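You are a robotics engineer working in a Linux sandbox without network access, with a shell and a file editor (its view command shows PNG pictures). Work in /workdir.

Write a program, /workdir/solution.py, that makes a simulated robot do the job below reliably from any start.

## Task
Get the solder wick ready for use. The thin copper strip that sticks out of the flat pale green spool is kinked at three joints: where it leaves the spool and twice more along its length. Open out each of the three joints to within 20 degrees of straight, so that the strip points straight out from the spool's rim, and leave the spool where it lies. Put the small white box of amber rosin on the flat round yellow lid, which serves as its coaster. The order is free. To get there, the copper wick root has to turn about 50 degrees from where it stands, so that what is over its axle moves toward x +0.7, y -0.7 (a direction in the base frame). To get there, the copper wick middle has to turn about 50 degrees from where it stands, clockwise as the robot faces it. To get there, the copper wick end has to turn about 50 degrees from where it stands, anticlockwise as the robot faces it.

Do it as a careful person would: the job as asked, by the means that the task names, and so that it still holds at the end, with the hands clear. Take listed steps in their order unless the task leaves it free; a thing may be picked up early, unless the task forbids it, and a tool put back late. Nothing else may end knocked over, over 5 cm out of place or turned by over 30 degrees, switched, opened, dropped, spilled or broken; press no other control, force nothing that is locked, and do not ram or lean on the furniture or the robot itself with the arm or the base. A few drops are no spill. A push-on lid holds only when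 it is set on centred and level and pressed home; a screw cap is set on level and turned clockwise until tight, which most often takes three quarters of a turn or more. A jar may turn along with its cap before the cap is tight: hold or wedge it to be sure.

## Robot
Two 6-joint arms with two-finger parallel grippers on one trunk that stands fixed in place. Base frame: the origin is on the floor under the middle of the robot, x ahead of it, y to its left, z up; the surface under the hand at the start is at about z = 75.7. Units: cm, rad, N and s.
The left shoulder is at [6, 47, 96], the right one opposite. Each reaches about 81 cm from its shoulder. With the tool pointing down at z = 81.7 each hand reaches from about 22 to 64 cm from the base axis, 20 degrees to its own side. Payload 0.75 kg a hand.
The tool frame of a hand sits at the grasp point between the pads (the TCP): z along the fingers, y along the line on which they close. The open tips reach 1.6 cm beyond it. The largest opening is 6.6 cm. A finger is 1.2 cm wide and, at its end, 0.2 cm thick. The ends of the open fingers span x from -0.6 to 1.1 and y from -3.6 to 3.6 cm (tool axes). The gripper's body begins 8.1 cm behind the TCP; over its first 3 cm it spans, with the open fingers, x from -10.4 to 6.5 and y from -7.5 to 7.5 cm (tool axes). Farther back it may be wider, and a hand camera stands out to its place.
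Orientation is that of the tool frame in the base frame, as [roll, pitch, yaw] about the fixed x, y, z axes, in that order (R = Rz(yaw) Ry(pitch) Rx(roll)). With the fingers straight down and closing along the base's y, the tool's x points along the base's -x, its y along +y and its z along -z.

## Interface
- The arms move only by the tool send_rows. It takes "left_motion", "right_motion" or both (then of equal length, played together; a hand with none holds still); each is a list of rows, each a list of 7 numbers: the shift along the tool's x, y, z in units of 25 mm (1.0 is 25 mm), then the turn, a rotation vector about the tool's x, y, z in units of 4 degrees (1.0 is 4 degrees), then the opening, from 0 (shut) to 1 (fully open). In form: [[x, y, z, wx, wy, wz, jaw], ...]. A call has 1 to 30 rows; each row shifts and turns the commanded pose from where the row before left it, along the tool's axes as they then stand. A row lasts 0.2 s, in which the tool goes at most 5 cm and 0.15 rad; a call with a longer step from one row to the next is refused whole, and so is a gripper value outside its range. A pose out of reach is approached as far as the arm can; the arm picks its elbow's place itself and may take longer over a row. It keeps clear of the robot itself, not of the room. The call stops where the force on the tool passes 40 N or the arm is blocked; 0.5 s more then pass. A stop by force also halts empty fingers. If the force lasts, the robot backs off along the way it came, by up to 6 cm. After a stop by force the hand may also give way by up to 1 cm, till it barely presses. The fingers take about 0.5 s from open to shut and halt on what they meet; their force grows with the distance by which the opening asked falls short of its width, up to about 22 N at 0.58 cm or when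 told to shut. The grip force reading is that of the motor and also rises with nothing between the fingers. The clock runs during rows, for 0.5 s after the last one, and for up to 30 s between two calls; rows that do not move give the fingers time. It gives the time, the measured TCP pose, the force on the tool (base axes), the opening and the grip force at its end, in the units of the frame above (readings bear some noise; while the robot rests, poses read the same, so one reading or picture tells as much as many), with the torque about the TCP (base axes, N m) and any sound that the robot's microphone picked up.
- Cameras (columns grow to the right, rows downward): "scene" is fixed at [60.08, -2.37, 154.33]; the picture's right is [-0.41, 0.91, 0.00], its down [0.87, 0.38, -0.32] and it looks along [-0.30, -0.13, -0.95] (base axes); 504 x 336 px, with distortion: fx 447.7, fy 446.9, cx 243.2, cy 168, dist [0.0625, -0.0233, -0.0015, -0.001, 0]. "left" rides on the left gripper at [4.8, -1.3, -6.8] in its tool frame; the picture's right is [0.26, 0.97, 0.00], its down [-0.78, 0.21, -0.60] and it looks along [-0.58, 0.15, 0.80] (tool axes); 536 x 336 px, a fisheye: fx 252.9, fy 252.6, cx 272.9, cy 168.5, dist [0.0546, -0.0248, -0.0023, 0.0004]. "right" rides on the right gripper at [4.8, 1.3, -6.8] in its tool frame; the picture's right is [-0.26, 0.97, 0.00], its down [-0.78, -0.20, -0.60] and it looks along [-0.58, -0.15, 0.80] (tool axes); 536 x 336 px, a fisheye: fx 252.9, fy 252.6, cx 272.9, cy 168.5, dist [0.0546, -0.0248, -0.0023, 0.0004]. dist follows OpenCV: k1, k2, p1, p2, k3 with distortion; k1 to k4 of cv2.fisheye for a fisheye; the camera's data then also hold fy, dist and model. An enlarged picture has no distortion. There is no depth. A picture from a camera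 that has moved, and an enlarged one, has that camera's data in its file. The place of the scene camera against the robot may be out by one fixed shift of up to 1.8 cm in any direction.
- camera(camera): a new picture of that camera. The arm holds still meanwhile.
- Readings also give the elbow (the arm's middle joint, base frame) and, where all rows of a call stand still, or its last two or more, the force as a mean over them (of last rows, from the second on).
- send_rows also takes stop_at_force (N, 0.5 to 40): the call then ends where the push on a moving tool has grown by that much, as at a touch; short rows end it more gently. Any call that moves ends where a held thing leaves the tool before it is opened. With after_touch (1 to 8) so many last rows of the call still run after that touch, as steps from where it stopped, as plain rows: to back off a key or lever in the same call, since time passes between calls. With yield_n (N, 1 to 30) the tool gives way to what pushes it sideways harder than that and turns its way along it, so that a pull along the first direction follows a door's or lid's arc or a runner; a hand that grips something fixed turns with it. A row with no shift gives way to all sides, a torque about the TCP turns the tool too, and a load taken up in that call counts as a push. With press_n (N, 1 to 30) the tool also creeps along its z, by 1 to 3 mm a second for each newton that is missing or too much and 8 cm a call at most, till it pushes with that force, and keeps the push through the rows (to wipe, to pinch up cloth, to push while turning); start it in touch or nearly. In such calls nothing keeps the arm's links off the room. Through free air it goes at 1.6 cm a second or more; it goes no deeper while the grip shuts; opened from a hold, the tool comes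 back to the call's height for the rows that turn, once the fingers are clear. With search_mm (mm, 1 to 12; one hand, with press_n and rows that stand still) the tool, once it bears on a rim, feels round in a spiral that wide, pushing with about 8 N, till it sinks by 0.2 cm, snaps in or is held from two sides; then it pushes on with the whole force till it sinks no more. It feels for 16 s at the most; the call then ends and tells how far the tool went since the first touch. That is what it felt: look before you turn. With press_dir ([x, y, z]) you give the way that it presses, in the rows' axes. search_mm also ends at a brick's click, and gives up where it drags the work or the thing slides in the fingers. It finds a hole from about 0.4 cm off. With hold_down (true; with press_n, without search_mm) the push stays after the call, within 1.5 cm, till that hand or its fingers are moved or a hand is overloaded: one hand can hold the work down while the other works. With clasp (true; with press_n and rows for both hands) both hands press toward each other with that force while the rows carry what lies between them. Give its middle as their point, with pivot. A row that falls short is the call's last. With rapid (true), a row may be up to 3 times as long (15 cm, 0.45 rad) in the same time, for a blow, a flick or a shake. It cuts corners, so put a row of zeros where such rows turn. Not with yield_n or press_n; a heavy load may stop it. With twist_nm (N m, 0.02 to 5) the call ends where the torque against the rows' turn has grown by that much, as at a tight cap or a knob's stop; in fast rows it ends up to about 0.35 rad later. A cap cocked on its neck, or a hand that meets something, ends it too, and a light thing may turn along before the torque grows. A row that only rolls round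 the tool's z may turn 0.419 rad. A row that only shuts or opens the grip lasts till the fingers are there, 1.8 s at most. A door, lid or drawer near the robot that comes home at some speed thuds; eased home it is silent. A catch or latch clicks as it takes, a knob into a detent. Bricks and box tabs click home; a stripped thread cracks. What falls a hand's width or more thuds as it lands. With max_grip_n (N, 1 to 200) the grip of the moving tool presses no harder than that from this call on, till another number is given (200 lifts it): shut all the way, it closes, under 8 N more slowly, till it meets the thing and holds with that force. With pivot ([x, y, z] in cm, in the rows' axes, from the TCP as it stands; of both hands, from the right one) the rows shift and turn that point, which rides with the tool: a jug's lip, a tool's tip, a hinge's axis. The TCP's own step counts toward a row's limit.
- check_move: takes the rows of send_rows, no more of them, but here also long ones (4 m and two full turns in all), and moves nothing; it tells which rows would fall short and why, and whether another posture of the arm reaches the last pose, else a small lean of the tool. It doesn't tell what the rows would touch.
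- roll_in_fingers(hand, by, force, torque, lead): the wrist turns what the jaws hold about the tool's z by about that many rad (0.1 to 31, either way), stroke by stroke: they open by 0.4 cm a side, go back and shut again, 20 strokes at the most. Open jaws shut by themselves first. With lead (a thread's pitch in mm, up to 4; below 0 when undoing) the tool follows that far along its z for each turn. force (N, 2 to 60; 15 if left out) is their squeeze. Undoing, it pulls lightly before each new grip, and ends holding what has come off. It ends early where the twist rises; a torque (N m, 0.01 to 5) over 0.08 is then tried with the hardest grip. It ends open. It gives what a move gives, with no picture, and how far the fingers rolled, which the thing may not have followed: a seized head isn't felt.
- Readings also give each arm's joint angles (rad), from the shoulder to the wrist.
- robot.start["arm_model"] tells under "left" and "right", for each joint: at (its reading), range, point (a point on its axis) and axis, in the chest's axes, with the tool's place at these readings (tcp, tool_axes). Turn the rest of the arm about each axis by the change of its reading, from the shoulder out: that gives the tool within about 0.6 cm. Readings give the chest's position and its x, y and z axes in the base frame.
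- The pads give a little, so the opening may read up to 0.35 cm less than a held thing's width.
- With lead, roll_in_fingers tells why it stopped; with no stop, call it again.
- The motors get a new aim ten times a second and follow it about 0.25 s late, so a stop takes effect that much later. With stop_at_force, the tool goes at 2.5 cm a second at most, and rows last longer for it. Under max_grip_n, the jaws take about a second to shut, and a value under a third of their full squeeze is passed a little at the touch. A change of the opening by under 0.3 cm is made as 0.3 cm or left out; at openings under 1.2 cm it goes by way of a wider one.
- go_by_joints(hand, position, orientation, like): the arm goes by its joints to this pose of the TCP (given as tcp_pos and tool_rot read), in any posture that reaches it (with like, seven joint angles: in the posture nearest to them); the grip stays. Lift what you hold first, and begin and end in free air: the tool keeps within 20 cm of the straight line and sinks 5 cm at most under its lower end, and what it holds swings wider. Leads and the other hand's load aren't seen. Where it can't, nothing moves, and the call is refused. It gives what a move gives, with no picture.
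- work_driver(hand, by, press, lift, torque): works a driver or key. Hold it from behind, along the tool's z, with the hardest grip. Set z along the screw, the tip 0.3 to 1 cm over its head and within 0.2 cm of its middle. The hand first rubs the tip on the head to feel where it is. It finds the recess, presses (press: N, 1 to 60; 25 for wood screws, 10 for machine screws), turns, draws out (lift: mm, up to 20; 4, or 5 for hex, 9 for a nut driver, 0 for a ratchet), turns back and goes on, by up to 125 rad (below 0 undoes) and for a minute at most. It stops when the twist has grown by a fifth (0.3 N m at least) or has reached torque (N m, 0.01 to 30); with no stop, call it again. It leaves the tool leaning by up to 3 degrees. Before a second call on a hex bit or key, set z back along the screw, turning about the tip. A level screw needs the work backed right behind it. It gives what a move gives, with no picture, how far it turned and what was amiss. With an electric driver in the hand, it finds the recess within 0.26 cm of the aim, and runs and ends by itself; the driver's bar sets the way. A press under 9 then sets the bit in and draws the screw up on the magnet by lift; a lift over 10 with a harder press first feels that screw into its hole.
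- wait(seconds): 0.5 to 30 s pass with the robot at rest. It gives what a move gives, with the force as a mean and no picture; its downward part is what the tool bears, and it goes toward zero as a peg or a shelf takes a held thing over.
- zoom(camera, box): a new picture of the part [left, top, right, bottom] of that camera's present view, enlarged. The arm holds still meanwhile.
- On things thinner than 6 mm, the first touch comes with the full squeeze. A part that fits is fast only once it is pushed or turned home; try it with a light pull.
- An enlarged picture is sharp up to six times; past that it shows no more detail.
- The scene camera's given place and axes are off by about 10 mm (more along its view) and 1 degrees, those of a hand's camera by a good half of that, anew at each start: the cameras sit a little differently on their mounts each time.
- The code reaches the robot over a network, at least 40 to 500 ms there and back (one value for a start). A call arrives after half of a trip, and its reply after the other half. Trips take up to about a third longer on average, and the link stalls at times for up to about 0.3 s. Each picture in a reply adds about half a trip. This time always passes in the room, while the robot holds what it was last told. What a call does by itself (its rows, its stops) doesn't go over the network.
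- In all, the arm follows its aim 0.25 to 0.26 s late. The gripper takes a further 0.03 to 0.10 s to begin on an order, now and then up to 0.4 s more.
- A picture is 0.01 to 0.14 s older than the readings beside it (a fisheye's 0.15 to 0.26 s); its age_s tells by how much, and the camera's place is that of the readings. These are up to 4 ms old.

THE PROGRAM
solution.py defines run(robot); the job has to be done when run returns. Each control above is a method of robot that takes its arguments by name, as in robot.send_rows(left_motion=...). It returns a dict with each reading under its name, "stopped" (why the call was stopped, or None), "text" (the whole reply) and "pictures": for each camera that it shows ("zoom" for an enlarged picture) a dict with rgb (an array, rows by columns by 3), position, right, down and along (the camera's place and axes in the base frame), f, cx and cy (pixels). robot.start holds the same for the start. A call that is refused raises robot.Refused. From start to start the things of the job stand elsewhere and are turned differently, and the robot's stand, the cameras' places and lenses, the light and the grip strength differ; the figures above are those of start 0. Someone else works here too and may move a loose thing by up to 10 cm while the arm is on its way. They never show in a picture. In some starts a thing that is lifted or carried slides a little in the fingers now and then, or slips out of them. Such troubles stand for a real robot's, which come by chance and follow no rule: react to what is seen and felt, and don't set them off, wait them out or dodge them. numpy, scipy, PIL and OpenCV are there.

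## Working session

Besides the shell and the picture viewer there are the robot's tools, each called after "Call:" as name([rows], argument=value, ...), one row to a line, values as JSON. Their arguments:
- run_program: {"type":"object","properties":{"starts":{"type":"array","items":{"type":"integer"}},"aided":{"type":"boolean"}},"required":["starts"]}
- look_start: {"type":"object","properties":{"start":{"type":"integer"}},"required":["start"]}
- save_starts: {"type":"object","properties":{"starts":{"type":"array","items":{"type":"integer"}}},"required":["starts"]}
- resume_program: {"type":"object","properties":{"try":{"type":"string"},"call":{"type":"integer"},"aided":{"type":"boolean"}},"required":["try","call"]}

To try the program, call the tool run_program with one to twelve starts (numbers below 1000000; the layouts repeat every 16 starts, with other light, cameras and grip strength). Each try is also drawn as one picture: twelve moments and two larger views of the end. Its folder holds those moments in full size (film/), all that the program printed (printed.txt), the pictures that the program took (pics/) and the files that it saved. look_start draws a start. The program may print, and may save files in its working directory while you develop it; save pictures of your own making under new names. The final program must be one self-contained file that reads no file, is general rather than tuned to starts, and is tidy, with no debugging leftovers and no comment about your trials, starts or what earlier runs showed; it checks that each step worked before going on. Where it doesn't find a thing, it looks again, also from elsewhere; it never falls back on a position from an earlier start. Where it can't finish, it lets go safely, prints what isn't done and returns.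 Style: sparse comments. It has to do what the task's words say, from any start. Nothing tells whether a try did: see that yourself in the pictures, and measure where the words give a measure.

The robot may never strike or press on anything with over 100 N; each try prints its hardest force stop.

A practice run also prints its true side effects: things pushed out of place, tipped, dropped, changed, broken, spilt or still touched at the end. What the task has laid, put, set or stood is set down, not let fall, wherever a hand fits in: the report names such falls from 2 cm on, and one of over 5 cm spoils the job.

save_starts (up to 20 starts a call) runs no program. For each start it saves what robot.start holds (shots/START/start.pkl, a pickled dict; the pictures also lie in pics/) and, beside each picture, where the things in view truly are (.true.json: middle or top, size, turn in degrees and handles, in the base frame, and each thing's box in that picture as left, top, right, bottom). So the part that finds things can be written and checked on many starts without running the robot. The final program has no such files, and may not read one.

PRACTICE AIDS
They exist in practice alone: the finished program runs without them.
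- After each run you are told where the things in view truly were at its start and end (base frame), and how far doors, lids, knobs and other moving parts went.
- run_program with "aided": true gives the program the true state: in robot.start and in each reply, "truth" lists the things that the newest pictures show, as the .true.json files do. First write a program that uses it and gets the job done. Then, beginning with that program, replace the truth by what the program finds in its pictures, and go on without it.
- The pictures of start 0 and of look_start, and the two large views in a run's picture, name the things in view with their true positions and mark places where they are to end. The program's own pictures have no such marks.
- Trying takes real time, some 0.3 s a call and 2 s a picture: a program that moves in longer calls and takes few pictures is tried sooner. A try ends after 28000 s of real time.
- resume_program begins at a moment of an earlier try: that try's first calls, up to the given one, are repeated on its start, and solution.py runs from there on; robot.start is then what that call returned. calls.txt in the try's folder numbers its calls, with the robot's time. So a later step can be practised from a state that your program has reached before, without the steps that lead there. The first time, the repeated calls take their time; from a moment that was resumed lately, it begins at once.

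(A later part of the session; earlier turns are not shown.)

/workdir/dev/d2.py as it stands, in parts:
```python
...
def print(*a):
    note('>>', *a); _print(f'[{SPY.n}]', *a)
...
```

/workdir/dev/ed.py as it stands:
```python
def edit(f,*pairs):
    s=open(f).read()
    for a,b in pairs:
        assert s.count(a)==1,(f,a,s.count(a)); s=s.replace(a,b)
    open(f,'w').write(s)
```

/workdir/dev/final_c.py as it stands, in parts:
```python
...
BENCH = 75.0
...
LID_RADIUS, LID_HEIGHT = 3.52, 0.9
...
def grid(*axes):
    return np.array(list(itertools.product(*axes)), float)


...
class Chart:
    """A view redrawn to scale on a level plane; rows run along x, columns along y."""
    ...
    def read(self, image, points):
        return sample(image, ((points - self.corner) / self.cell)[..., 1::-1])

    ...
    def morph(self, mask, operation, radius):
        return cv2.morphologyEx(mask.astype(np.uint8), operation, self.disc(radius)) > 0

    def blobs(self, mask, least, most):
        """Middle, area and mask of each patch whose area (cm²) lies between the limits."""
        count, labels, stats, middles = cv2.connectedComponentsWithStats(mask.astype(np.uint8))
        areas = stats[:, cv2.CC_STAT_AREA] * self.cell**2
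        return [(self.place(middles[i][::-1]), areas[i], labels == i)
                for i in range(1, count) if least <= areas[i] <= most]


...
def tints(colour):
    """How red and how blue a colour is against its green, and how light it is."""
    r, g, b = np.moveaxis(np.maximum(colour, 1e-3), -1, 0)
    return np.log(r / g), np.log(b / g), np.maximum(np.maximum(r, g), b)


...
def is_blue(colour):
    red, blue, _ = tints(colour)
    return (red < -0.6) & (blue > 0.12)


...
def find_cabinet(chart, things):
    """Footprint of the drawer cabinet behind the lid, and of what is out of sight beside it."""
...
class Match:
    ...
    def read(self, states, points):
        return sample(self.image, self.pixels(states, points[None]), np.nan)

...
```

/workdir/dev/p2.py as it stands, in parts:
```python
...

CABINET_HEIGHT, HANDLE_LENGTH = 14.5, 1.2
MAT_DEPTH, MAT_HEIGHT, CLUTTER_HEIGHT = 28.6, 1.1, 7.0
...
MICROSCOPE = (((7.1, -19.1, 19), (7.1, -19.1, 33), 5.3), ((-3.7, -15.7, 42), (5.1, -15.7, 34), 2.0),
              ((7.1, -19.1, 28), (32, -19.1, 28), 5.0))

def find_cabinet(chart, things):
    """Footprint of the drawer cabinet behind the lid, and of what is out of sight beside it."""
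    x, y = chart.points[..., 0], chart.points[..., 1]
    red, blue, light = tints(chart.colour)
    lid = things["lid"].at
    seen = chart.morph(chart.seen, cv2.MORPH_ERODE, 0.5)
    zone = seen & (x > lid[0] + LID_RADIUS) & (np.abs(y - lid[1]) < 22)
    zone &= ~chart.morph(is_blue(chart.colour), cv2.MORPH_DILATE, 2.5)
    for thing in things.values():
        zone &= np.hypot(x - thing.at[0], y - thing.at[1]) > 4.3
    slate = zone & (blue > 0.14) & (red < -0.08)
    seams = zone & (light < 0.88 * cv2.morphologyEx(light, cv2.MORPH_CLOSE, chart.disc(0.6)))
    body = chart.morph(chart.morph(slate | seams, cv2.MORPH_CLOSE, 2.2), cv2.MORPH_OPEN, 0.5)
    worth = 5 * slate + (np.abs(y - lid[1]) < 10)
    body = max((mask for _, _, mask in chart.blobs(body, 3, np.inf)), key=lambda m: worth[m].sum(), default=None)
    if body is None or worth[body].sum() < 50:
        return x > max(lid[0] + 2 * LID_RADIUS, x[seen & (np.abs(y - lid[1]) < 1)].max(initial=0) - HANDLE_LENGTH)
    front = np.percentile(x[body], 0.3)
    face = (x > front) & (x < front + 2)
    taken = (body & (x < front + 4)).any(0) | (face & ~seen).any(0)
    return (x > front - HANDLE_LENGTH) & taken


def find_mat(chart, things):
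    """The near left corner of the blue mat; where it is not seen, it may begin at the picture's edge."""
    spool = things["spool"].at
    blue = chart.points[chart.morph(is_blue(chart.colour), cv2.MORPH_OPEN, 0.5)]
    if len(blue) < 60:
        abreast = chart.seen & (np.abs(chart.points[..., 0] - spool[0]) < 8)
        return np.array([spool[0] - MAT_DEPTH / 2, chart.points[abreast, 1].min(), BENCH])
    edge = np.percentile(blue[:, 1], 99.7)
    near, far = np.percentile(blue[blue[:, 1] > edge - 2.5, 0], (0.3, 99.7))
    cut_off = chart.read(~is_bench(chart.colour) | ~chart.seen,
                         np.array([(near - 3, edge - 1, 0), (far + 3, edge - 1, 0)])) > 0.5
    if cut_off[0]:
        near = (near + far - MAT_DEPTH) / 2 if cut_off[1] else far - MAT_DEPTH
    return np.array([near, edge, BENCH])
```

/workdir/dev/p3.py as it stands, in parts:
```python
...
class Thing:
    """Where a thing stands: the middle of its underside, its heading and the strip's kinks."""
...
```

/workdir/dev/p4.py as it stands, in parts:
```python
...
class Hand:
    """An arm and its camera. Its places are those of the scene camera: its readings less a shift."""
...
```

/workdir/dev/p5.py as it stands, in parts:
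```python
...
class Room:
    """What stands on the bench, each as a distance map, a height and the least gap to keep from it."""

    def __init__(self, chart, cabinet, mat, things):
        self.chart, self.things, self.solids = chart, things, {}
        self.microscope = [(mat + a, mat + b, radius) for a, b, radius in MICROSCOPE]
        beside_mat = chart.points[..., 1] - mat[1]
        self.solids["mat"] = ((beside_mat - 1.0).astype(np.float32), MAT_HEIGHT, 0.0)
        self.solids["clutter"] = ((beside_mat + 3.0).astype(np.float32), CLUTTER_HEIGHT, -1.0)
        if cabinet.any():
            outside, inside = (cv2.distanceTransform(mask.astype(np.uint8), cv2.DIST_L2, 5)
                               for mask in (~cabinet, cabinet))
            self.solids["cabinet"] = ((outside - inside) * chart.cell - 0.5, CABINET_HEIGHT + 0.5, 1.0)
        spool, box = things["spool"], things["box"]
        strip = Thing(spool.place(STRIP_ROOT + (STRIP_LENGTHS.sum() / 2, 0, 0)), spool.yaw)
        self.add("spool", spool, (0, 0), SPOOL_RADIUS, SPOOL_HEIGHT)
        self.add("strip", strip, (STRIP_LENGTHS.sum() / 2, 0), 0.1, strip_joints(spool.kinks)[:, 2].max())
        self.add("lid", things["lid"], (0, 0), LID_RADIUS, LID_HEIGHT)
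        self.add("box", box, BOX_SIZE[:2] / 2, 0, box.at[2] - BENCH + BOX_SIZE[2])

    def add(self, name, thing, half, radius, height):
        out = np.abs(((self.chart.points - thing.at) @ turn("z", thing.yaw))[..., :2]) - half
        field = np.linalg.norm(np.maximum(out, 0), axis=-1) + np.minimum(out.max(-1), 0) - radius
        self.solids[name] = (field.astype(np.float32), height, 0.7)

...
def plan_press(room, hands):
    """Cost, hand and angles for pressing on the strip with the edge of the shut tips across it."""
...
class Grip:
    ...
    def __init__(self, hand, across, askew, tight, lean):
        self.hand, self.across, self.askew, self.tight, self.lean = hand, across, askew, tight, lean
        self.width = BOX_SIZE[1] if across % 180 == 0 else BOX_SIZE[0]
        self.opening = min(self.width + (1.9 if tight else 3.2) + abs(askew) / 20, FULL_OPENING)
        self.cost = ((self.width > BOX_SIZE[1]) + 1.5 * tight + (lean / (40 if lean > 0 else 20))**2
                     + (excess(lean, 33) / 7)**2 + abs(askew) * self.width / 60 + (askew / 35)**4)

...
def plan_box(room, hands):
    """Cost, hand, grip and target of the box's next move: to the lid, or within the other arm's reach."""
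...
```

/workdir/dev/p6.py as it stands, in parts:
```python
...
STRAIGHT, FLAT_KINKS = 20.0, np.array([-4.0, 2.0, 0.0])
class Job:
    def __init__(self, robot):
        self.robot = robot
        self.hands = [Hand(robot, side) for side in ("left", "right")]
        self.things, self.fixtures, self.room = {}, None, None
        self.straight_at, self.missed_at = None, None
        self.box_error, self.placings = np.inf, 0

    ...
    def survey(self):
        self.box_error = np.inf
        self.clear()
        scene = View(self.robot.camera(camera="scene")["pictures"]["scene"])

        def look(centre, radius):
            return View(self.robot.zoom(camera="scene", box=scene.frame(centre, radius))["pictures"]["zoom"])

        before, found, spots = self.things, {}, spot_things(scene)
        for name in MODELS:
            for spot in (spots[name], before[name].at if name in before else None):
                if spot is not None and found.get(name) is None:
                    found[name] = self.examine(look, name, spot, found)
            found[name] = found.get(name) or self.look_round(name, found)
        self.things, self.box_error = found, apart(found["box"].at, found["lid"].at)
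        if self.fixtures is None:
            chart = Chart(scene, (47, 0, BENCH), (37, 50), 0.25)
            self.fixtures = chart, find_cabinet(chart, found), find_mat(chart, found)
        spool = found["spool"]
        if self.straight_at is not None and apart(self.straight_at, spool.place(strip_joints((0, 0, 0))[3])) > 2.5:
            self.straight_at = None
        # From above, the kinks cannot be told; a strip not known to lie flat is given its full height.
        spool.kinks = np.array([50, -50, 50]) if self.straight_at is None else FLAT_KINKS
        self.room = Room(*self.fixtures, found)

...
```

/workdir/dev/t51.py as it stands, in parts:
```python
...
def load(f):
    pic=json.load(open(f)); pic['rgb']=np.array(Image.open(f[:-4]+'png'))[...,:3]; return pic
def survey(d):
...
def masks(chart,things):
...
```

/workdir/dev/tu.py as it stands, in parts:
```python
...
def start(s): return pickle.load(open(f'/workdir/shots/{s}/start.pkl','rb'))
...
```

View /tmp/m.png

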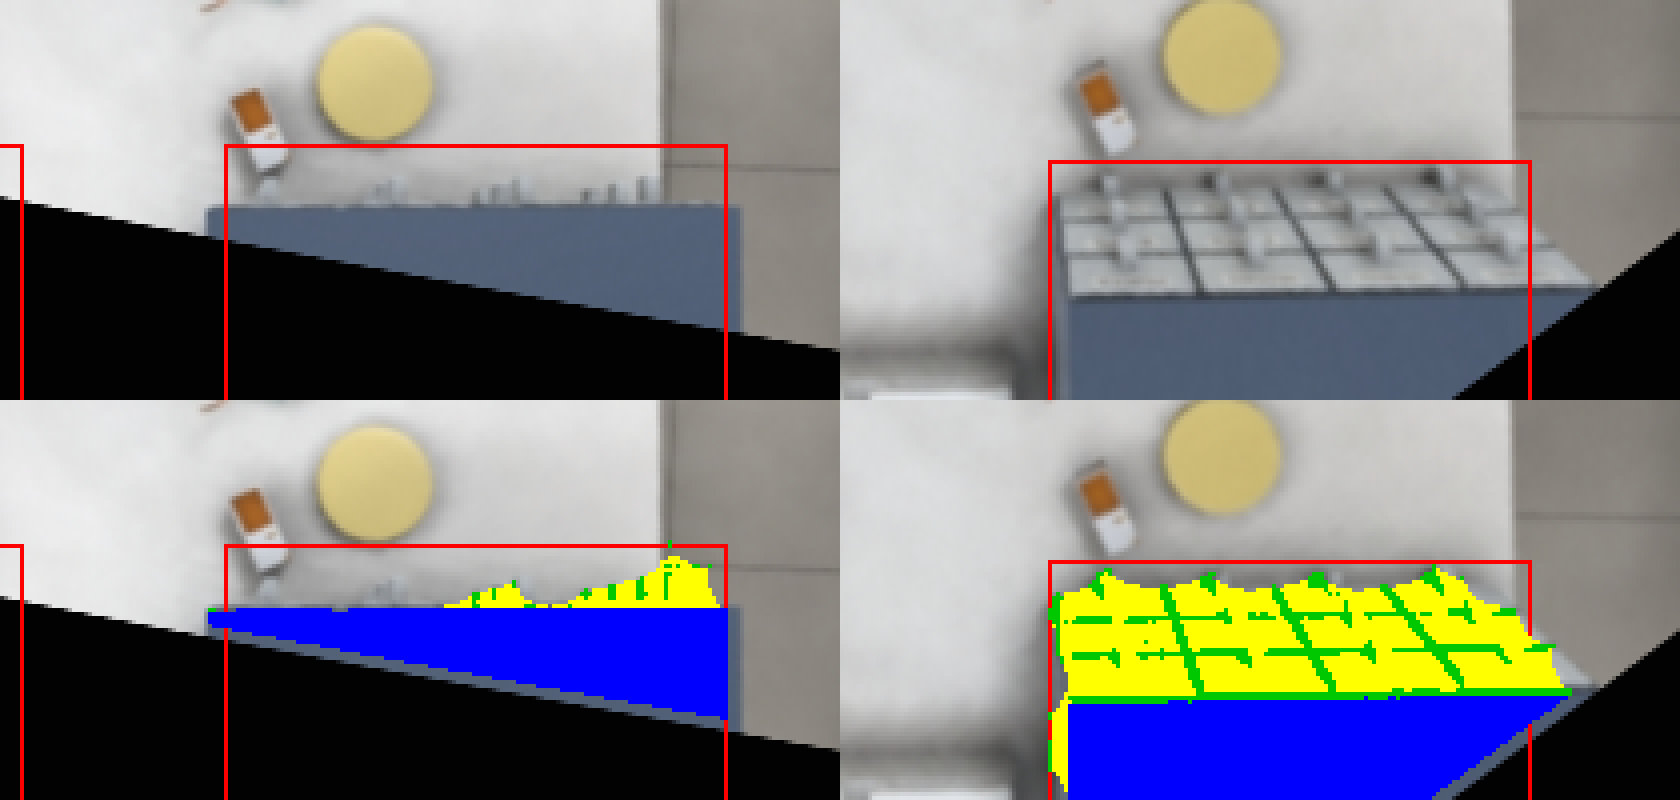

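```bash
cd /workdir/dev; cat > t52.py <<'E'
from t51 import *
from multiprocessing import Pool
def one(d):
    try:
        scene,ch,th=survey(d)
        if any(t is None for t in th.values()): return None
        return d
    except Exception as e: return None
if __name__=='__main__':
    seen={}
    for d in sorted(glob.glob('/workdir/runs/*_start*')):
        if int(os.path.basename(d)[:3])>=16 and not 39<=int(os.path.basename(d)[:3])<=44: seen[d.split('start')[-1]]=d
    with Pool(2) as p: ok=[d for d in p.map(one,list(seen.values())) if d]
    print(len(seen),len(ok)); pickle.dump(ok,open('/tmp/ok.pkl','wb'))
E
time OMP_NUM_THREADS=1 python3 t52.py; ls ../shots | wc -l; ls ../shots | tr '\n' ' '
```

```text
116 115
55
0 1 10 11 12 13 14 15 16 17 18 19 2 21 22 23 24 25 26 27 28 29 3 30 31 32 33 34 35 36 37 38 39 4 40 41 42 43 44 45 46 47 48 49 5 50 51 52 53 54 55 6 7 8 9 
real	3m49.836s
user	7m18.890s
sys	0m4.624s
```

```bash
cd /workdir/dev; cat > t53.py <<'E'
from t51 import *
ok=pickle.load(open('/tmp/ok.pkl','rb'))
def summary(cab,ch,th):
    lid=th['lid'].at; P=ch.points; col=np.argmin(np.abs(P[0,:,1]-lid[1]-3))
    if not cab[:,col].any(): return (np.nan,)*3
    front=P[cab[:,col],col,0].min(); row=np.argmax(cab[:,col])+1
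    a=b=col
    while a>0 and cab[row,a-1]: a-=1
    while b<cab.shape[1]-1 and cab[row,b+1]: b+=1
    return front-lid[0],P[0,a,1]-lid[1],P[0,b,1]-lid[1]
if __name__=='__main__':
    R=[]
    for d in ok:
        scene,ch,th=survey(d); sl,se,b=masks(ch,th)
        R.append((*summary(find_cabinet(ch,th),ch,th),sl.sum()*ch.cell**2,*(scene.at-th['lid'].at)[:2],os.path.basename(d)))
    for r in sorted(R): print('%5.1f  y %5.1f %5.1f slate %4.0f cam %4.0f %4.0f %s'%r) if (r[0]<6.8 or r[0]>7.9 or r[1]>-9.5 or r[3]<15) else None
    print(np.percentile([r[0] for r in R],[0,5,25,50,75,95,100]))
E
python3 t53.py
```

```text
  3.8  y  -9.3  22.0 slate  132 cam   12  -10 047_start223
  5.6  y -53.4  21.9 slate   33 cam    8  -19 017_start106
  5.6  y  -8.6  21.4 slate  437 cam   16  -20 047_start221
  5.7  y  -8.7  21.8 slate  304 cam    9  -22 020_start117
  6.0  y  -8.2  21.8 slate  449 cam   12  -28 045_start199
  6.1  y  -9.8  21.9 slate  489 cam   10  -17 031_start167
  6.1  y -10.0  21.8 slate  361 cam    6  -19 022_start125
  6.1  y  -5.4  21.9 slate  150 cam    8   -9 033_start177
  6.3  y -10.3  21.9 slate  190 cam    9  -13 037_start165
  6.4  y -10.2  21.8 slate  393 cam    3  -19 035_start179
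  6.4  y -64.0  21.8 slate  101 cam    9  -15 037_start178
  6.4  y -12.4  40.6 slate   41 cam   12    1 047_start217
  6.4  y -10.5  16.0 slate  103 cam   -8   -5 045_start201
  6.4  y -10.3  17.7 slate  282 cam   -9  -13 017_start110
  6.5  y  -1.7  41.1 slate    0 cam   -0   -7 022_start126
  6.5  y -10.0  22.0 slate  383 cam    5  -19 023_start131
  6.5  y   1.6  55.9 slate   71 cam   -2    8 017_start108
  6.5  y -10.5  21.3 slate  103 cam   -7   -7 024_start143
  6.5  y -10.2  21.3 slate  444 cam   -6  -15 047_start219
  6.5  y -10.1  19.9 slate  472 cam   -8  -19 022_start119
  6.5  y -10.3  20.2 slate  415 cam   -7  -27 032_start170
  6.5  y -10.1  20.2 slate  484 cam   -8  -27 033_start184
  6.5  y -11.7  21.8 slate  425 cam   -6  -20 047_start222
  6.5  y -11.1  19.6 slate  492 cam  -10   -8 032_start168
  6.6  y -11.7  20.1 slate  428 cam   -6  -13 031_start164
  6.6  y -12.0  13.7 slate  376 cam  -12    6 016_start103
  6.6  y -12.3  47.5 slate   26 cam   13    0 024_start141
  6.6  y -10.1  21.9 slate  491 cam   -5  -16 047_start213
  6.6  y -10.1  19.4 slate  461 cam  -14  -28 022_start118
  6.6  y -11.9  46.1 slate    8 cam    5   -2 033_start182
  6.6  y -10.9  44.6 slate    7 cam    5   -9 030_start150
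  6.6  y -10.8  18.2 slate  261 cam  -21   -4 022_start123
  6.7  y -10.2  21.8 slate  491 cam   -5  -30 047_start220
  6.7  y -10.4  16.4 slate  489 cam  -15  -15 047_start216
  6.7  y -10.6  18.4 slate  482 cam  -15  -16 046_start209
  6.7  y -10.1  20.4 slate  429 cam  -17  -34 046_start205
  6.7  y -11.3  21.0 slate  451 cam   -8  -13 023_start132
  6.7  y -11.3  50.9 slate   18 cam   14   -4 033_start183
  6.7  y -11.0  21.8 slate  411 cam   -4  -19 016_start100
  6.7  y -12.6  51.2 slate   16 cam   -1    1 047_start225
  6.7  y -14.0  55.5 slate   15 cam    0    4 045_start196
  6.7  y -10.5  19.7 slate  501 cam  -12  -17 023_start129
  6.7  y -11.2  17.0 slate  486 cam  -22  -30 027_start148
  6.7  y -12.8  56.0 slate    8 cam    6    1 038_start188
  6.7  y -12.4  55.1 slate   11 cam    4   -1 033_start181
  6.7  y -10.3  16.7 slate  469 cam  -16  -15 023_start128
  6.7  y -10.4  19.4 slate  476 cam  -18  -14 038_start192
  6.7  y -11.4  15.6 slate   43 cam  -17   -2 046_start204
  6.7  y -10.4  21.1 slate  475 cam   -9  -20 030_start153
  6.7  y -12.7  49.5 slate  151 cam   -7   -0 031_start161
  6.8  y -11.0  18.5 slate   45 cam  -23   -8 027_start146
  6.8  y -11.3  15.4 slate  154 cam  -15   -5 046_start208
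  6.8  y -11.4  19.9 slate  243 cam  -12   -2 027_start149
  6.8  y -11.1  18.1 slate  232 cam  -23   -2 020_start113
  6.8  y -14.1  35.4 slate   63 cam    6    8 037_start175
  6.8  y  -9.9  18.1 slate  419 cam  -39  -14 045_start200
  6.8  y -10.6  18.2 slate  312 cam  -27   -4 033_start187
  6.8  y -10.3  18.9 slate  443 cam  -22  -31 045_start198
  6.8  y -10.3  19.2 slate  499 cam  -22  -19 032_start172
  7.1  y -59.6  40.4 slate    0 cam    4   -4 032_start169
  nan  y   nan   nan slate    9 cam    9  -10 032_start173
  7.1  y -66.1  33.9 slate    0 cam    4   -8 046_start210
  7.1  y -63.8  36.2 slate    0 cam    5   -2 038_start194
  7.1  y -49.7  50.3 slate    0 cam    7   -6 027_start145
  7.2  y -59.5  40.5 slate    1 cam    4   -0 033_start185
  7.2  y -61.0  39.0 slate    0 cam   -3   -6 017_start105
  7.3  y -57.9  42.1 slate    0 cam    0    2 046_start206
  7.3  y -64.8  35.2 slate    0 cam    4  -12 031_start162
  8.1  y -14.6  37.9 slate    6 cam   -1    3 038_start190
[nan nan nan nan nan nan nan]
```

```bash
cd /workdir/dev; cat > t54.py <<'E'
from t53 import *
ims=[]
for d in sys.argv[1:]:
    d=[o for o in ok if o.endswith('start'+d)][0]
    scene,ch,th=survey(d); cab=find_cabinet(ch,th); lid=th['lid'].at
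    im=(np.clip(ch.colour*0.8,0,1)*255).astype(np.uint8); e=cab^cv2.erode(cab.astype(np.uint8),np.ones((3,3))).astype(bool); im[e]=(255,0,0)
    r,c=((lid-ch.corner)/ch.cell)[:2].astype(int); im=np.pad(im,((0,100),(0,100),(0,0)))
    t=np.ascontiguousarray(cv2.resize(im[r-16:r+84,c-90:c+110],None,fx=2.4,fy=2.4)); cv2.putText(t,d[-3:],(5,20),0,0.7,(255,0,0),2); ims.append(t)
while len(ims)%3: ims.append(0*ims[0])
Image.fromarray(np.vstack([np.hstack(ims[i:i+3]) for i in range(0,len(ims),3)])).save('/tmp/m.png')
E
python3 t54.py 173 126 108 177 106 221 117 190 169 105 150 188
```

```text
(no output)
```

View /tmp/m.png

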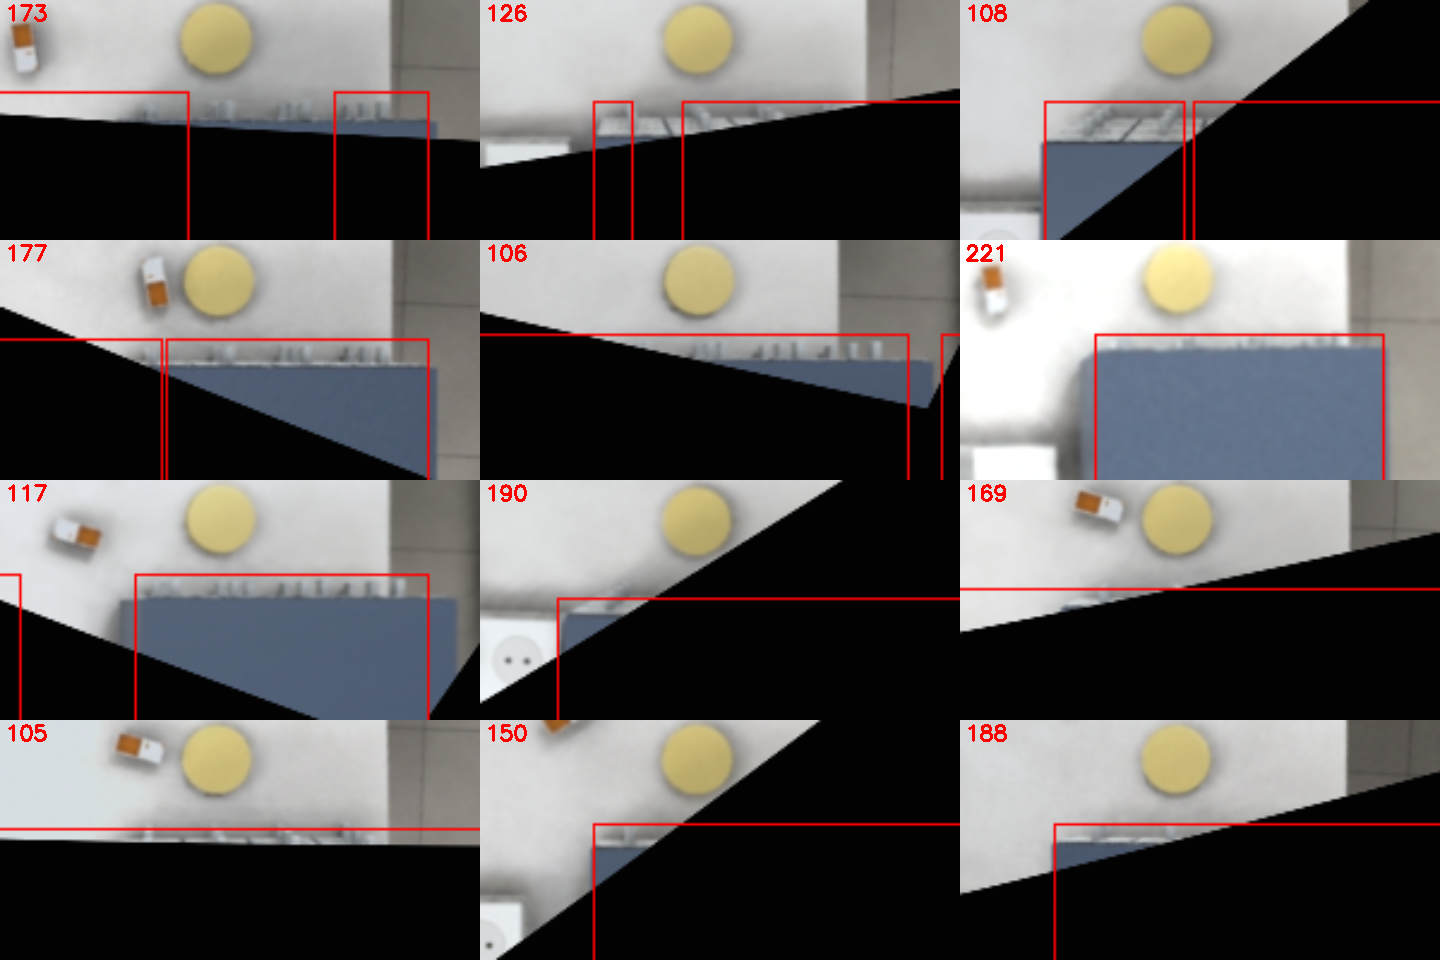

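```bash
cd /workdir/dev; cp p2.py p2_old.py; python3 - <<'E'
s=open('p2.py').read()
a=s.index('def find_cabinet'); b=s.index('def find_mat')
s=s[:a]+'''def find_cabinet(scene, things):
    """Near right and far left corner of the drawer cabinet behind the lid, from its slate top.

    What is out of sight there is taken to be cabinet as well.
    """
    lid, (depth, width, height) = things["lid"].at, CABINET_SIZE
    chart = Chart(scene, lid + (LID_RADIUS + depth, 0, height), (depth, width), 0.2)
    xs, ys = chart.points[:, 0, 0], chart.points[0, :, 1]
    red, blue, _ = tints(chart.colour)
    slate = (blue > 0.14) & (red < -0.08) & ~chart.morph(is_blue(chart.colour), cv2.MORPH_DILATE, 2.5)
    tops = chart.blobs(chart.morph(slate, cv2.MORPH_OPEN, 0.4), 2, np.inf)
    if tops:
        top = max(tops, key=lambda blob: blob[1])[2]
        front, sides = np.median(xs[top.argmax(0)[top.any(0)]]), ys[top.any(0)][[0, -1]]
        ending = chart.read(chart.seen, grid([front + 1.2], sides + (-1.5, 1.5), [0])) > 0.5
        # Seen from beside, the slate goes on down the side wall.
        feet = scene.at[1] + (sides - scene.at[1]) / (1 - height / (scene.at[2] - BENCH))
        sides = np.array([max(sides[0], feet[0]), min(sides[1], feet[1])])
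        sides = np.where(ending, sides, sides[::-1] + (-width, width))
    else:
        front = max(lid[0] + 2 * LID_RADIUS + HANDLE_LENGTH, xs[chart.seen[:, len(ys) // 2]].max(initial=0))
        sides = lid[1] + np.array([-1, 1]) * 2 / 3 * width
    return np.array([(front - HANDLE_LENGTH, sides[0], BENCH), (front + depth, sides[1], BENCH)])


'''+s[b:]
s=s.replace("CABINET_HEIGHT, HANDLE_LENGTH = 14.5, 1.2","CABINET_SIZE, HANDLE_LENGTH = (13.0, 27.0, 14.5), 1.2")
open('p2.py','w').write(s)
E
cat > t55.py <<'E'
from t51 import *
ok=pickle.load(open('/tmp/ok.pkl','rb')); R=[]
for d in ok:
    scene,ch,th=survey(d); c=find_cabinet(scene,th)-th['lid'].at
    R.append((c[0,0],c[0,1],c[1,1],*(scene.at-th['lid'].at)[:2],os.path.basename(d)))
A=np.array([r[:3] for r in R]); print(np.percentile(A,[0,5,25,50,75,95,100],axis=0).round(1).T); m=np.median(A,0)
for r in sorted(R):
    if abs(r[0]-m[0])>0.45 or abs(r[1]-m[1])>0.8 or r[2]<m[2]-1.2: print('%5.1f  y %5.1f %5.1f cam %4.0f %4.0f %s'%r)
E
python3 t55.py; grep -h -A6 '"parts cabinet"' ../shots/0/pics/*scene.true.json | head -0; python3 - <<'E'
import json,glob
for s in (0,3,7):
    for f in glob.glob(f'/workdir/shots/{s}/**/*scene*.true.json',recursive=True):
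        T=json.load(open(f)); T=T.get('things',T) if isinstance(T,dict) else T
        for t in T:
            if t['name'] in('parts cabinet','flux tub lid','flex drawer'): print(s,{k:v for k,v in t.items() if k in('name','centre','size','handles','foot_top_z')})
E
```

```text
[[  6.5   6.9   7.    7.1   7.3   7.5   7.7]
 [-18.  -18.  -10.4 -10.   -9.4  -8.2   9.1]
 [ 15.2  15.4  15.8  16.2  16.8  18.   35.6]]
  6.5  y  -7.4  15.8 cam  -32  -21 031_start163
  6.7  y  -8.9  15.4 cam  -39  -14 045_start200
  6.7  y  -8.7  15.6 cam  -38  -16 033_start176
  6.9  y -11.0  16.0 cam  -12   -2 027_start149
  6.9  y  -8.6  15.8 cam  -17  -34 046_start205
  6.9  y -10.8  16.2 cam   -1    3 038_start190
  6.9  y  -9.2  16.0 cam  -16  -15 023_start128
  6.9  y  -9.2  16.4 cam  -18  -14 038_start192
  6.9  y  -8.8  16.2 cam  -22  -19 032_start172
  6.9  y  -6.4  15.8 cam  -26  -31 023_start130
  6.9  y -11.2  15.8 cam   -7   -7 024_start143
  6.9  y  -8.2  16.2 cam  -38  -26 037_start180
  7.0  y -18.0  18.0 cam    4   -8 046_start210
  7.0  y -18.0  18.0 cam   -3   -6 017_start105
  7.0  y -18.0  18.0 cam   -0   -7 022_start126
  7.0  y -18.0  18.0 cam    0    2 046_start206
  7.0  y -18.0  18.0 cam    4   -0 033_start185
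  7.0  y -18.0  18.0 cam    4   -4 032_start169
  7.0  y -18.0  18.0 cam    7   -6 027_start145
  7.0  y -18.0  18.0 cam    4  -12 031_start162
  7.0  y -18.0  18.0 cam    5   -2 038_start194
  7.1  y -11.0  16.0 cam  -27   -2 030_start158
  7.1  y -11.0  16.0 cam   -9  -13 017_start110
  7.1  y -11.0  16.0 cam   -4  -19 016_start100
  7.1  y  -9.2  16.0 cam  -16  -17 046_start218
  7.1  y  -9.2  15.8 cam   -5  -16 047_start213
  7.1  y  -8.2  15.8 cam   -8  -19 022_start119
  7.1  y  -6.5  15.4 cam  -22  -31 045_start198
  7.1  y -11.4  15.6 cam   -8   -5 045_start201
  7.1  y  -9.0  16.2 cam   -5  -30 047_start220
  7.1  y  -8.8  15.6 cam   -9  -20 030_start153
  7.1  y  -8.6  16.2 cam  -24  -17 046_start211
  7.1  y  -8.2  15.6 cam    6  -19 022_start125
  7.3  y -11.2  15.8 cam    9  -15 037_start178
  7.3  y  -9.1  15.6 cam  -15  -16 046_start209
  7.3  y  -8.9  16.4 cam  -34  -19 028_start144
  7.3  y -11.4  15.6 cam    3  -19 035_start179
  7.3  y  -8.4  15.8 cam   -7  -27 032_start170
  7.3  y  -8.0  15.8 cam    9  -22 020_start117
  7.3  y  -7.3  16.0 cam  -14  -28 022_start118
  7.3  y   9.1  16.0 cam  -32  -20 021_start12
  7.5  y -10.8  16.2 cam   -7   -0 031_start161
  7.5  y  -8.6  16.2 cam   16  -20 047_start221
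  7.7  y -10.6  16.4 cam    5  -19 023_start131
  7.7  y -10.6  16.4 cam    8   -9 033_start177
  7.7  y -10.0  17.0 cam   14   -4 033_start183
0 {'name': 'flux tub lid', 'centre': [54.0, -0.6, 75.4], 'size': [7.1, 7.1, 0.9], 'foot_top_z': [75.0, 75.9]}
3 {'name': 'flux tub lid', 'centre': [54.1, 5.0, 75.4], 'size': [7.1, 7.1, 0.9], 'foot_top_z': [75.0, 75.9]}
7 {'name': 'flux tub lid', 'centre': [50.9, 0.0, 75.4], 'size': [7.1, 7.1, 0.9], 'foot_top_z': [75.0, 75.9]}
```

```bash
cd /workdir/dev; python3 - <<'E'
from ed import edit
edit('p2.py',("""        # Seen from beside, the slate goes on down the side wall.
        feet = scene.at[1] + (sides - scene.at[1]) / (1 - height / (scene.at[2] - BENCH))
        sides = np.array([max(sides[0], feet[0]), min(sides[1], feet[1])])
        sides = np.where(ending, sides, sides[::-1] + (-width, width))
""","""        # A side wall adds to the width on the camera's side; glare and the picture's edge take from it.
        lack, off = width - np.ptp(sides), np.abs(sides - scene.at[1])
        doubtful = off == off.min() if lack < 0 else ~ending | ending.all()
        sides = sides + lack * doubtful * (-1, 1)
"""))
E
python3 t55.py
cat > t54.py <<'E'
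from t51 import *
ok=pickle.load(open('/tmp/ok.pkl','rb'))
ims=[]
for d in sys.argv[1:]:
    d=[o for o in ok if o.endswith('start'+d)][0]
    scene,ch,th=survey(d); c=find_cabinet(scene,th); lid=th['lid'].at
    ch=Chart(scene,lid+(12,0,14.5),(10,24),0.1)
    im=np.ascontiguousarray((np.clip(ch.colour*0.8,0,1)*255).astype(np.uint8)); a,b=((c-ch.corner)/ch.cell)[:,1::-1].astype(int)
    cv2.rectangle(im,tuple(map(int,a)),tuple(map(int,b)),(255,0,0)); cv2.putText(im,d[-3:],(5,20),0,0.7,(255,0,0),2); ims.append(im)
while len(ims)%3: ims.append(0*ims[0])
Image.fromarray(np.vstack([np.hstack(ims[i:i+3]) for i in range(0,len(ims),3)])).save('/tmp/m.png')
E
python3 t54.py 12 163 130 223 173 126 108 177 106 221 117 190
```

```text
[[  6.5   6.9   7.    7.1   7.3   7.5   7.7]
 [-18.  -18.  -11.2 -11.  -10.6 -10.   -9.8]
 [ 15.4  15.8  16.2  16.6  17.   18.   32.2]]
  6.5  y -11.2  17.0 cam  -32  -21 031_start163
  7.0  y -18.0  18.0 cam    4   -8 046_start210
  7.0  y -18.0  18.0 cam   -3   -6 017_start105
  7.0  y -18.0  18.0 cam   -0   -7 022_start126
  7.0  y -18.0  18.0 cam    0    2 046_start206
  7.0  y -18.0  18.0 cam    4   -0 033_start185
  7.0  y -18.0  18.0 cam    4   -4 032_start169
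  7.0  y -18.0  18.0 cam    7   -6 027_start145
  7.0  y -18.0  18.0 cam    4  -12 031_start162
  7.0  y -18.0  18.0 cam    5   -2 038_start194
  7.1  y -10.0  17.0 cam  -12    6 016_start103
  7.1  y  -9.8  17.2 cam  -22   -8 020_start115
  7.1  y -10.2  16.8 cam    0    4 045_start196
  7.1  y -10.0  17.0 cam   -1    1 047_start225
  7.3  y -10.0  17.0 cam   -2    8 017_start108
  7.3  y -10.0  17.0 cam   12    1 047_start217
  7.3  y  -9.8  17.2 cam    6    8 037_start175
  7.5  y -10.2  16.8 cam    2    6 030_start156
  7.5  y  -9.8  17.2 cam   13    0 024_start141
  7.7  y -10.6  16.4 cam    5  -19 023_start131
  7.7  y -10.6  16.4 cam    8   -9 033_start177
  7.7  y -10.0  17.0 cam   14   -4 033_start183
```

View /tmp/m.png

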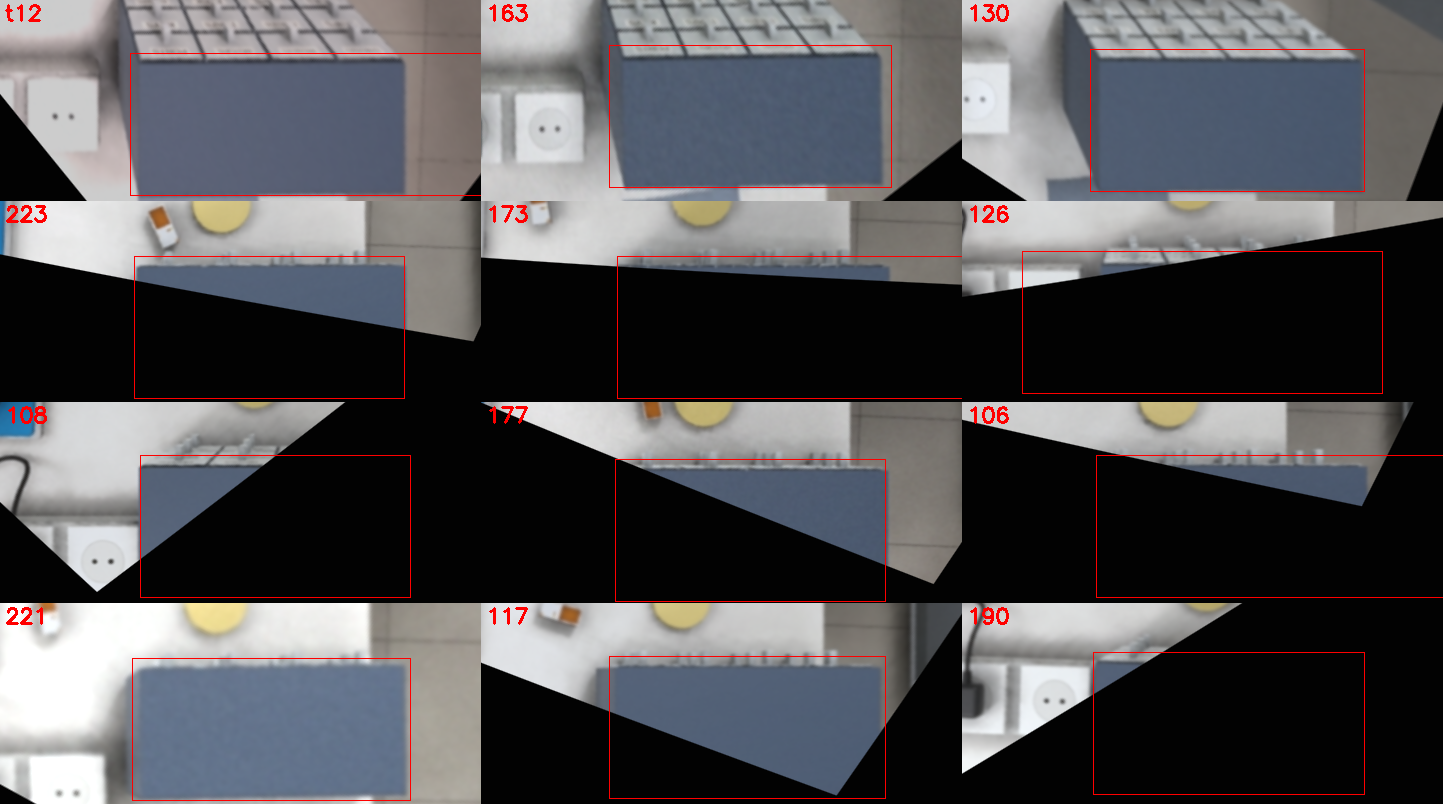

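```bash
cd /workdir/dev; python3 - <<'E'
from ed import edit
edit('p2.py',("(13.0, 27.0, 14.5)","(13.0, 26.5, 14.5)"))
edit('p5.py',("""    def __init__(self, chart, cabinet, mat, things):
        self.chart, self.things, self.solids = chart, things, {}
        self.microscope = [(mat + a, mat + b, radius) for a, b, radius in MICROSCOPE]
        beside_mat = chart.points[..., 1] - mat[1]
""","""    def __init__(self, scene, things):
        self.chart, self.things, self.solids = Chart(scene, (47, 0, BENCH), (37, 50), 0.25), things, {}
        mat, cabinet = find_mat(self.chart, things), find_cabinet(scene, things)
        self.microscope = [(mat + a, mat + b, radius) for a, b, radius in MICROSCOPE]
        beside_mat = self.chart.points[..., 1] - mat[1]
"""),
("""        if cabinet.any():
            outside, inside = (cv2.distanceTransform(mask.astype(np.uint8), cv2.DIST_L2, 5)
                               for mask in (~cabinet, cabinet))
            self.solids["cabinet"] = ((outside - inside) * chart.cell - 0.5, CABINET_HEIGHT + 0.5, 1.0)
""","""        self.add("cabinet", Thing(cabinet.mean(0)), np.ptp(cabinet, axis=0)[:2] / 2, 0.7, CABINET_SIZE[2] + 0.5, 1.0)
"""),
("def add(self, name, thing, half, radius, height):","def add(self, name, thing, half, radius, height, least=0.7):"),
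("(field.astype(np.float32), height, 0.7)","(field.astype(np.float32), height, least)"))
edit('p6.py',("self.things, self.fixtures, self.room = {}, None, None","self.things, self.room = {}, None"),
("""        if self.fixtures is None:
            chart = Chart(scene, (47, 0, BENCH), (37, 50), 0.25)
            self.fixtures = chart, find_cabinet(chart, found), find_mat(chart, found)
""",""),
("Room(*self.fixtures, found)","Room(scene, found)"))
E
./mk.sh p1.py p2.py p3.py p4.py p5.py p6.py
cat > t56.py <<'E'
from t51 import *
from multiprocessing import Pool
ok=pickle.load(open('/tmp/ok.pkl','rb'))
def one(d):
    s=int(d.split('start')[-1]); scene,ch,th=survey(d)
    class R: start=pickle.load(open(f'/workdir/shots/{s%16}/start.pkl','rb'))
    hands=[Hand(R,h) for h in ('left','right')]
    th['spool'].kinks=np.array([50,-50,50]); room=Room(scene,th); cp=plan_press(room,hands)[0]
    th['spool'].kinks=FLAT_KINKS; room=Room(scene,th); c,h,g,t=plan_box(room,hands)
    return s%16,s,cp,c,(find_mat(room.chart,th)-th['spool'].at)[:2]
if __name__=='__main__':
    with Pool(2) as p: R=p.map(one,ok)
    for l in range(16):
        r=[x for x in R if x[0]==l]
        print(l,'press max %.1f'%max(x[2] for x in r),'box',' '.join('%d:%.1f'%(x[1],x[3]) for x in r))
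    M=np.array([x[4] for x in R]); print(np.percentile(M,[0,2,10,50,90,98,100],axis=0).round(1).T)
    m=np.median(M,0); print([(x[1],x[4].round(1).tolist()) for x in R if np.abs(x[4]-m).max()>1.5])
E
time OMP_NUM_THREADS=1 python3 t56.py
```

```text
1191 /workdir/solution.py
0 press max 0.0 box 112:1.8 128:2.1 144:8.1 160:2.5 176:2.3 192:1.8 208:1.8
1 press max 0.4 box 113:2.3 129:2.5 145:2.6 161:1.8 177:2.5 193:2.8 209:2.4 225:2.4
2 press max 3.1 box 114:3.6 130:4.0 146:4.3 162:4.4 178:4.1 194:4.5 210:4.0
3 press max 1.9 box 115:2.2 131:1.8 147:1.9 163:2.5 179:3.3 195:2.0 211:2.0
4 press max 0.1 box 100:1.2 116:1.2 132:1.1 148:1.3 164:1.1 180:1.2 196:1.2 212:1.3
5 press max 0.1 box 117:2.4 133:1.9 149:2.3 165:2.0 181:2.1 197:2.0 213:2.5
6 press max 1.0 box 102:4.6 118:2.7 134:5.4 150:4.3 166:4.0 182:4.8 198:3.8 214:5.2
7 press max 0.4 box 103:2.7 119:3.2 135:4.0 151:2.4 167:2.8 183:2.6 199:3.0 215:3.2
8 press max 0.1 box 104:4.8 120:5.1 136:5.0 152:5.0 168:4.6 184:5.1 200:5.9 216:4.8
9 press max 1.8 box 105:1.9 121:1.7 153:1.9 169:1.8 185:2.0 201:2.1 217:1.9
10 press max 0.7 box 106:6.1 122:5.9 170:6.8 186:5.1 218:6.3
11 press max 0.7 box 107:5.1 123:5.0 171:5.2 187:3.1 203:4.8 219:6.4
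12 press max 0.2 box 108:1.5 12:1.4 124:1.7 156:1.4 172:1.5 188:1.5 204:1.4 220:1.5
13 press max 1.8 box 109:8.6 125:8.0 141:7.1 173:12.0 189:7.8 205:10.9 221:9.0
14 press max 1.9 box 110:1.7 126:1.7 158:1.7 174:1.6 190:1.7 206:1.9 222:1.7
15 press max 0.6 box 111:3.8 127:4.1 143:4.6 175:3.9 191:4.2 207:3.9 223:3.7
[[-14.3 -13.9 -13.5 -13.2 -12.4 -12.1 -12. ]
 [-21.1 -20.8 -20.6 -20.1 -19.5 -19.3 -17.8]]
[(198, [-14.3, -17.8])]
real	3m54.422s
user	7m22.182s
sys	0m8.235s
```

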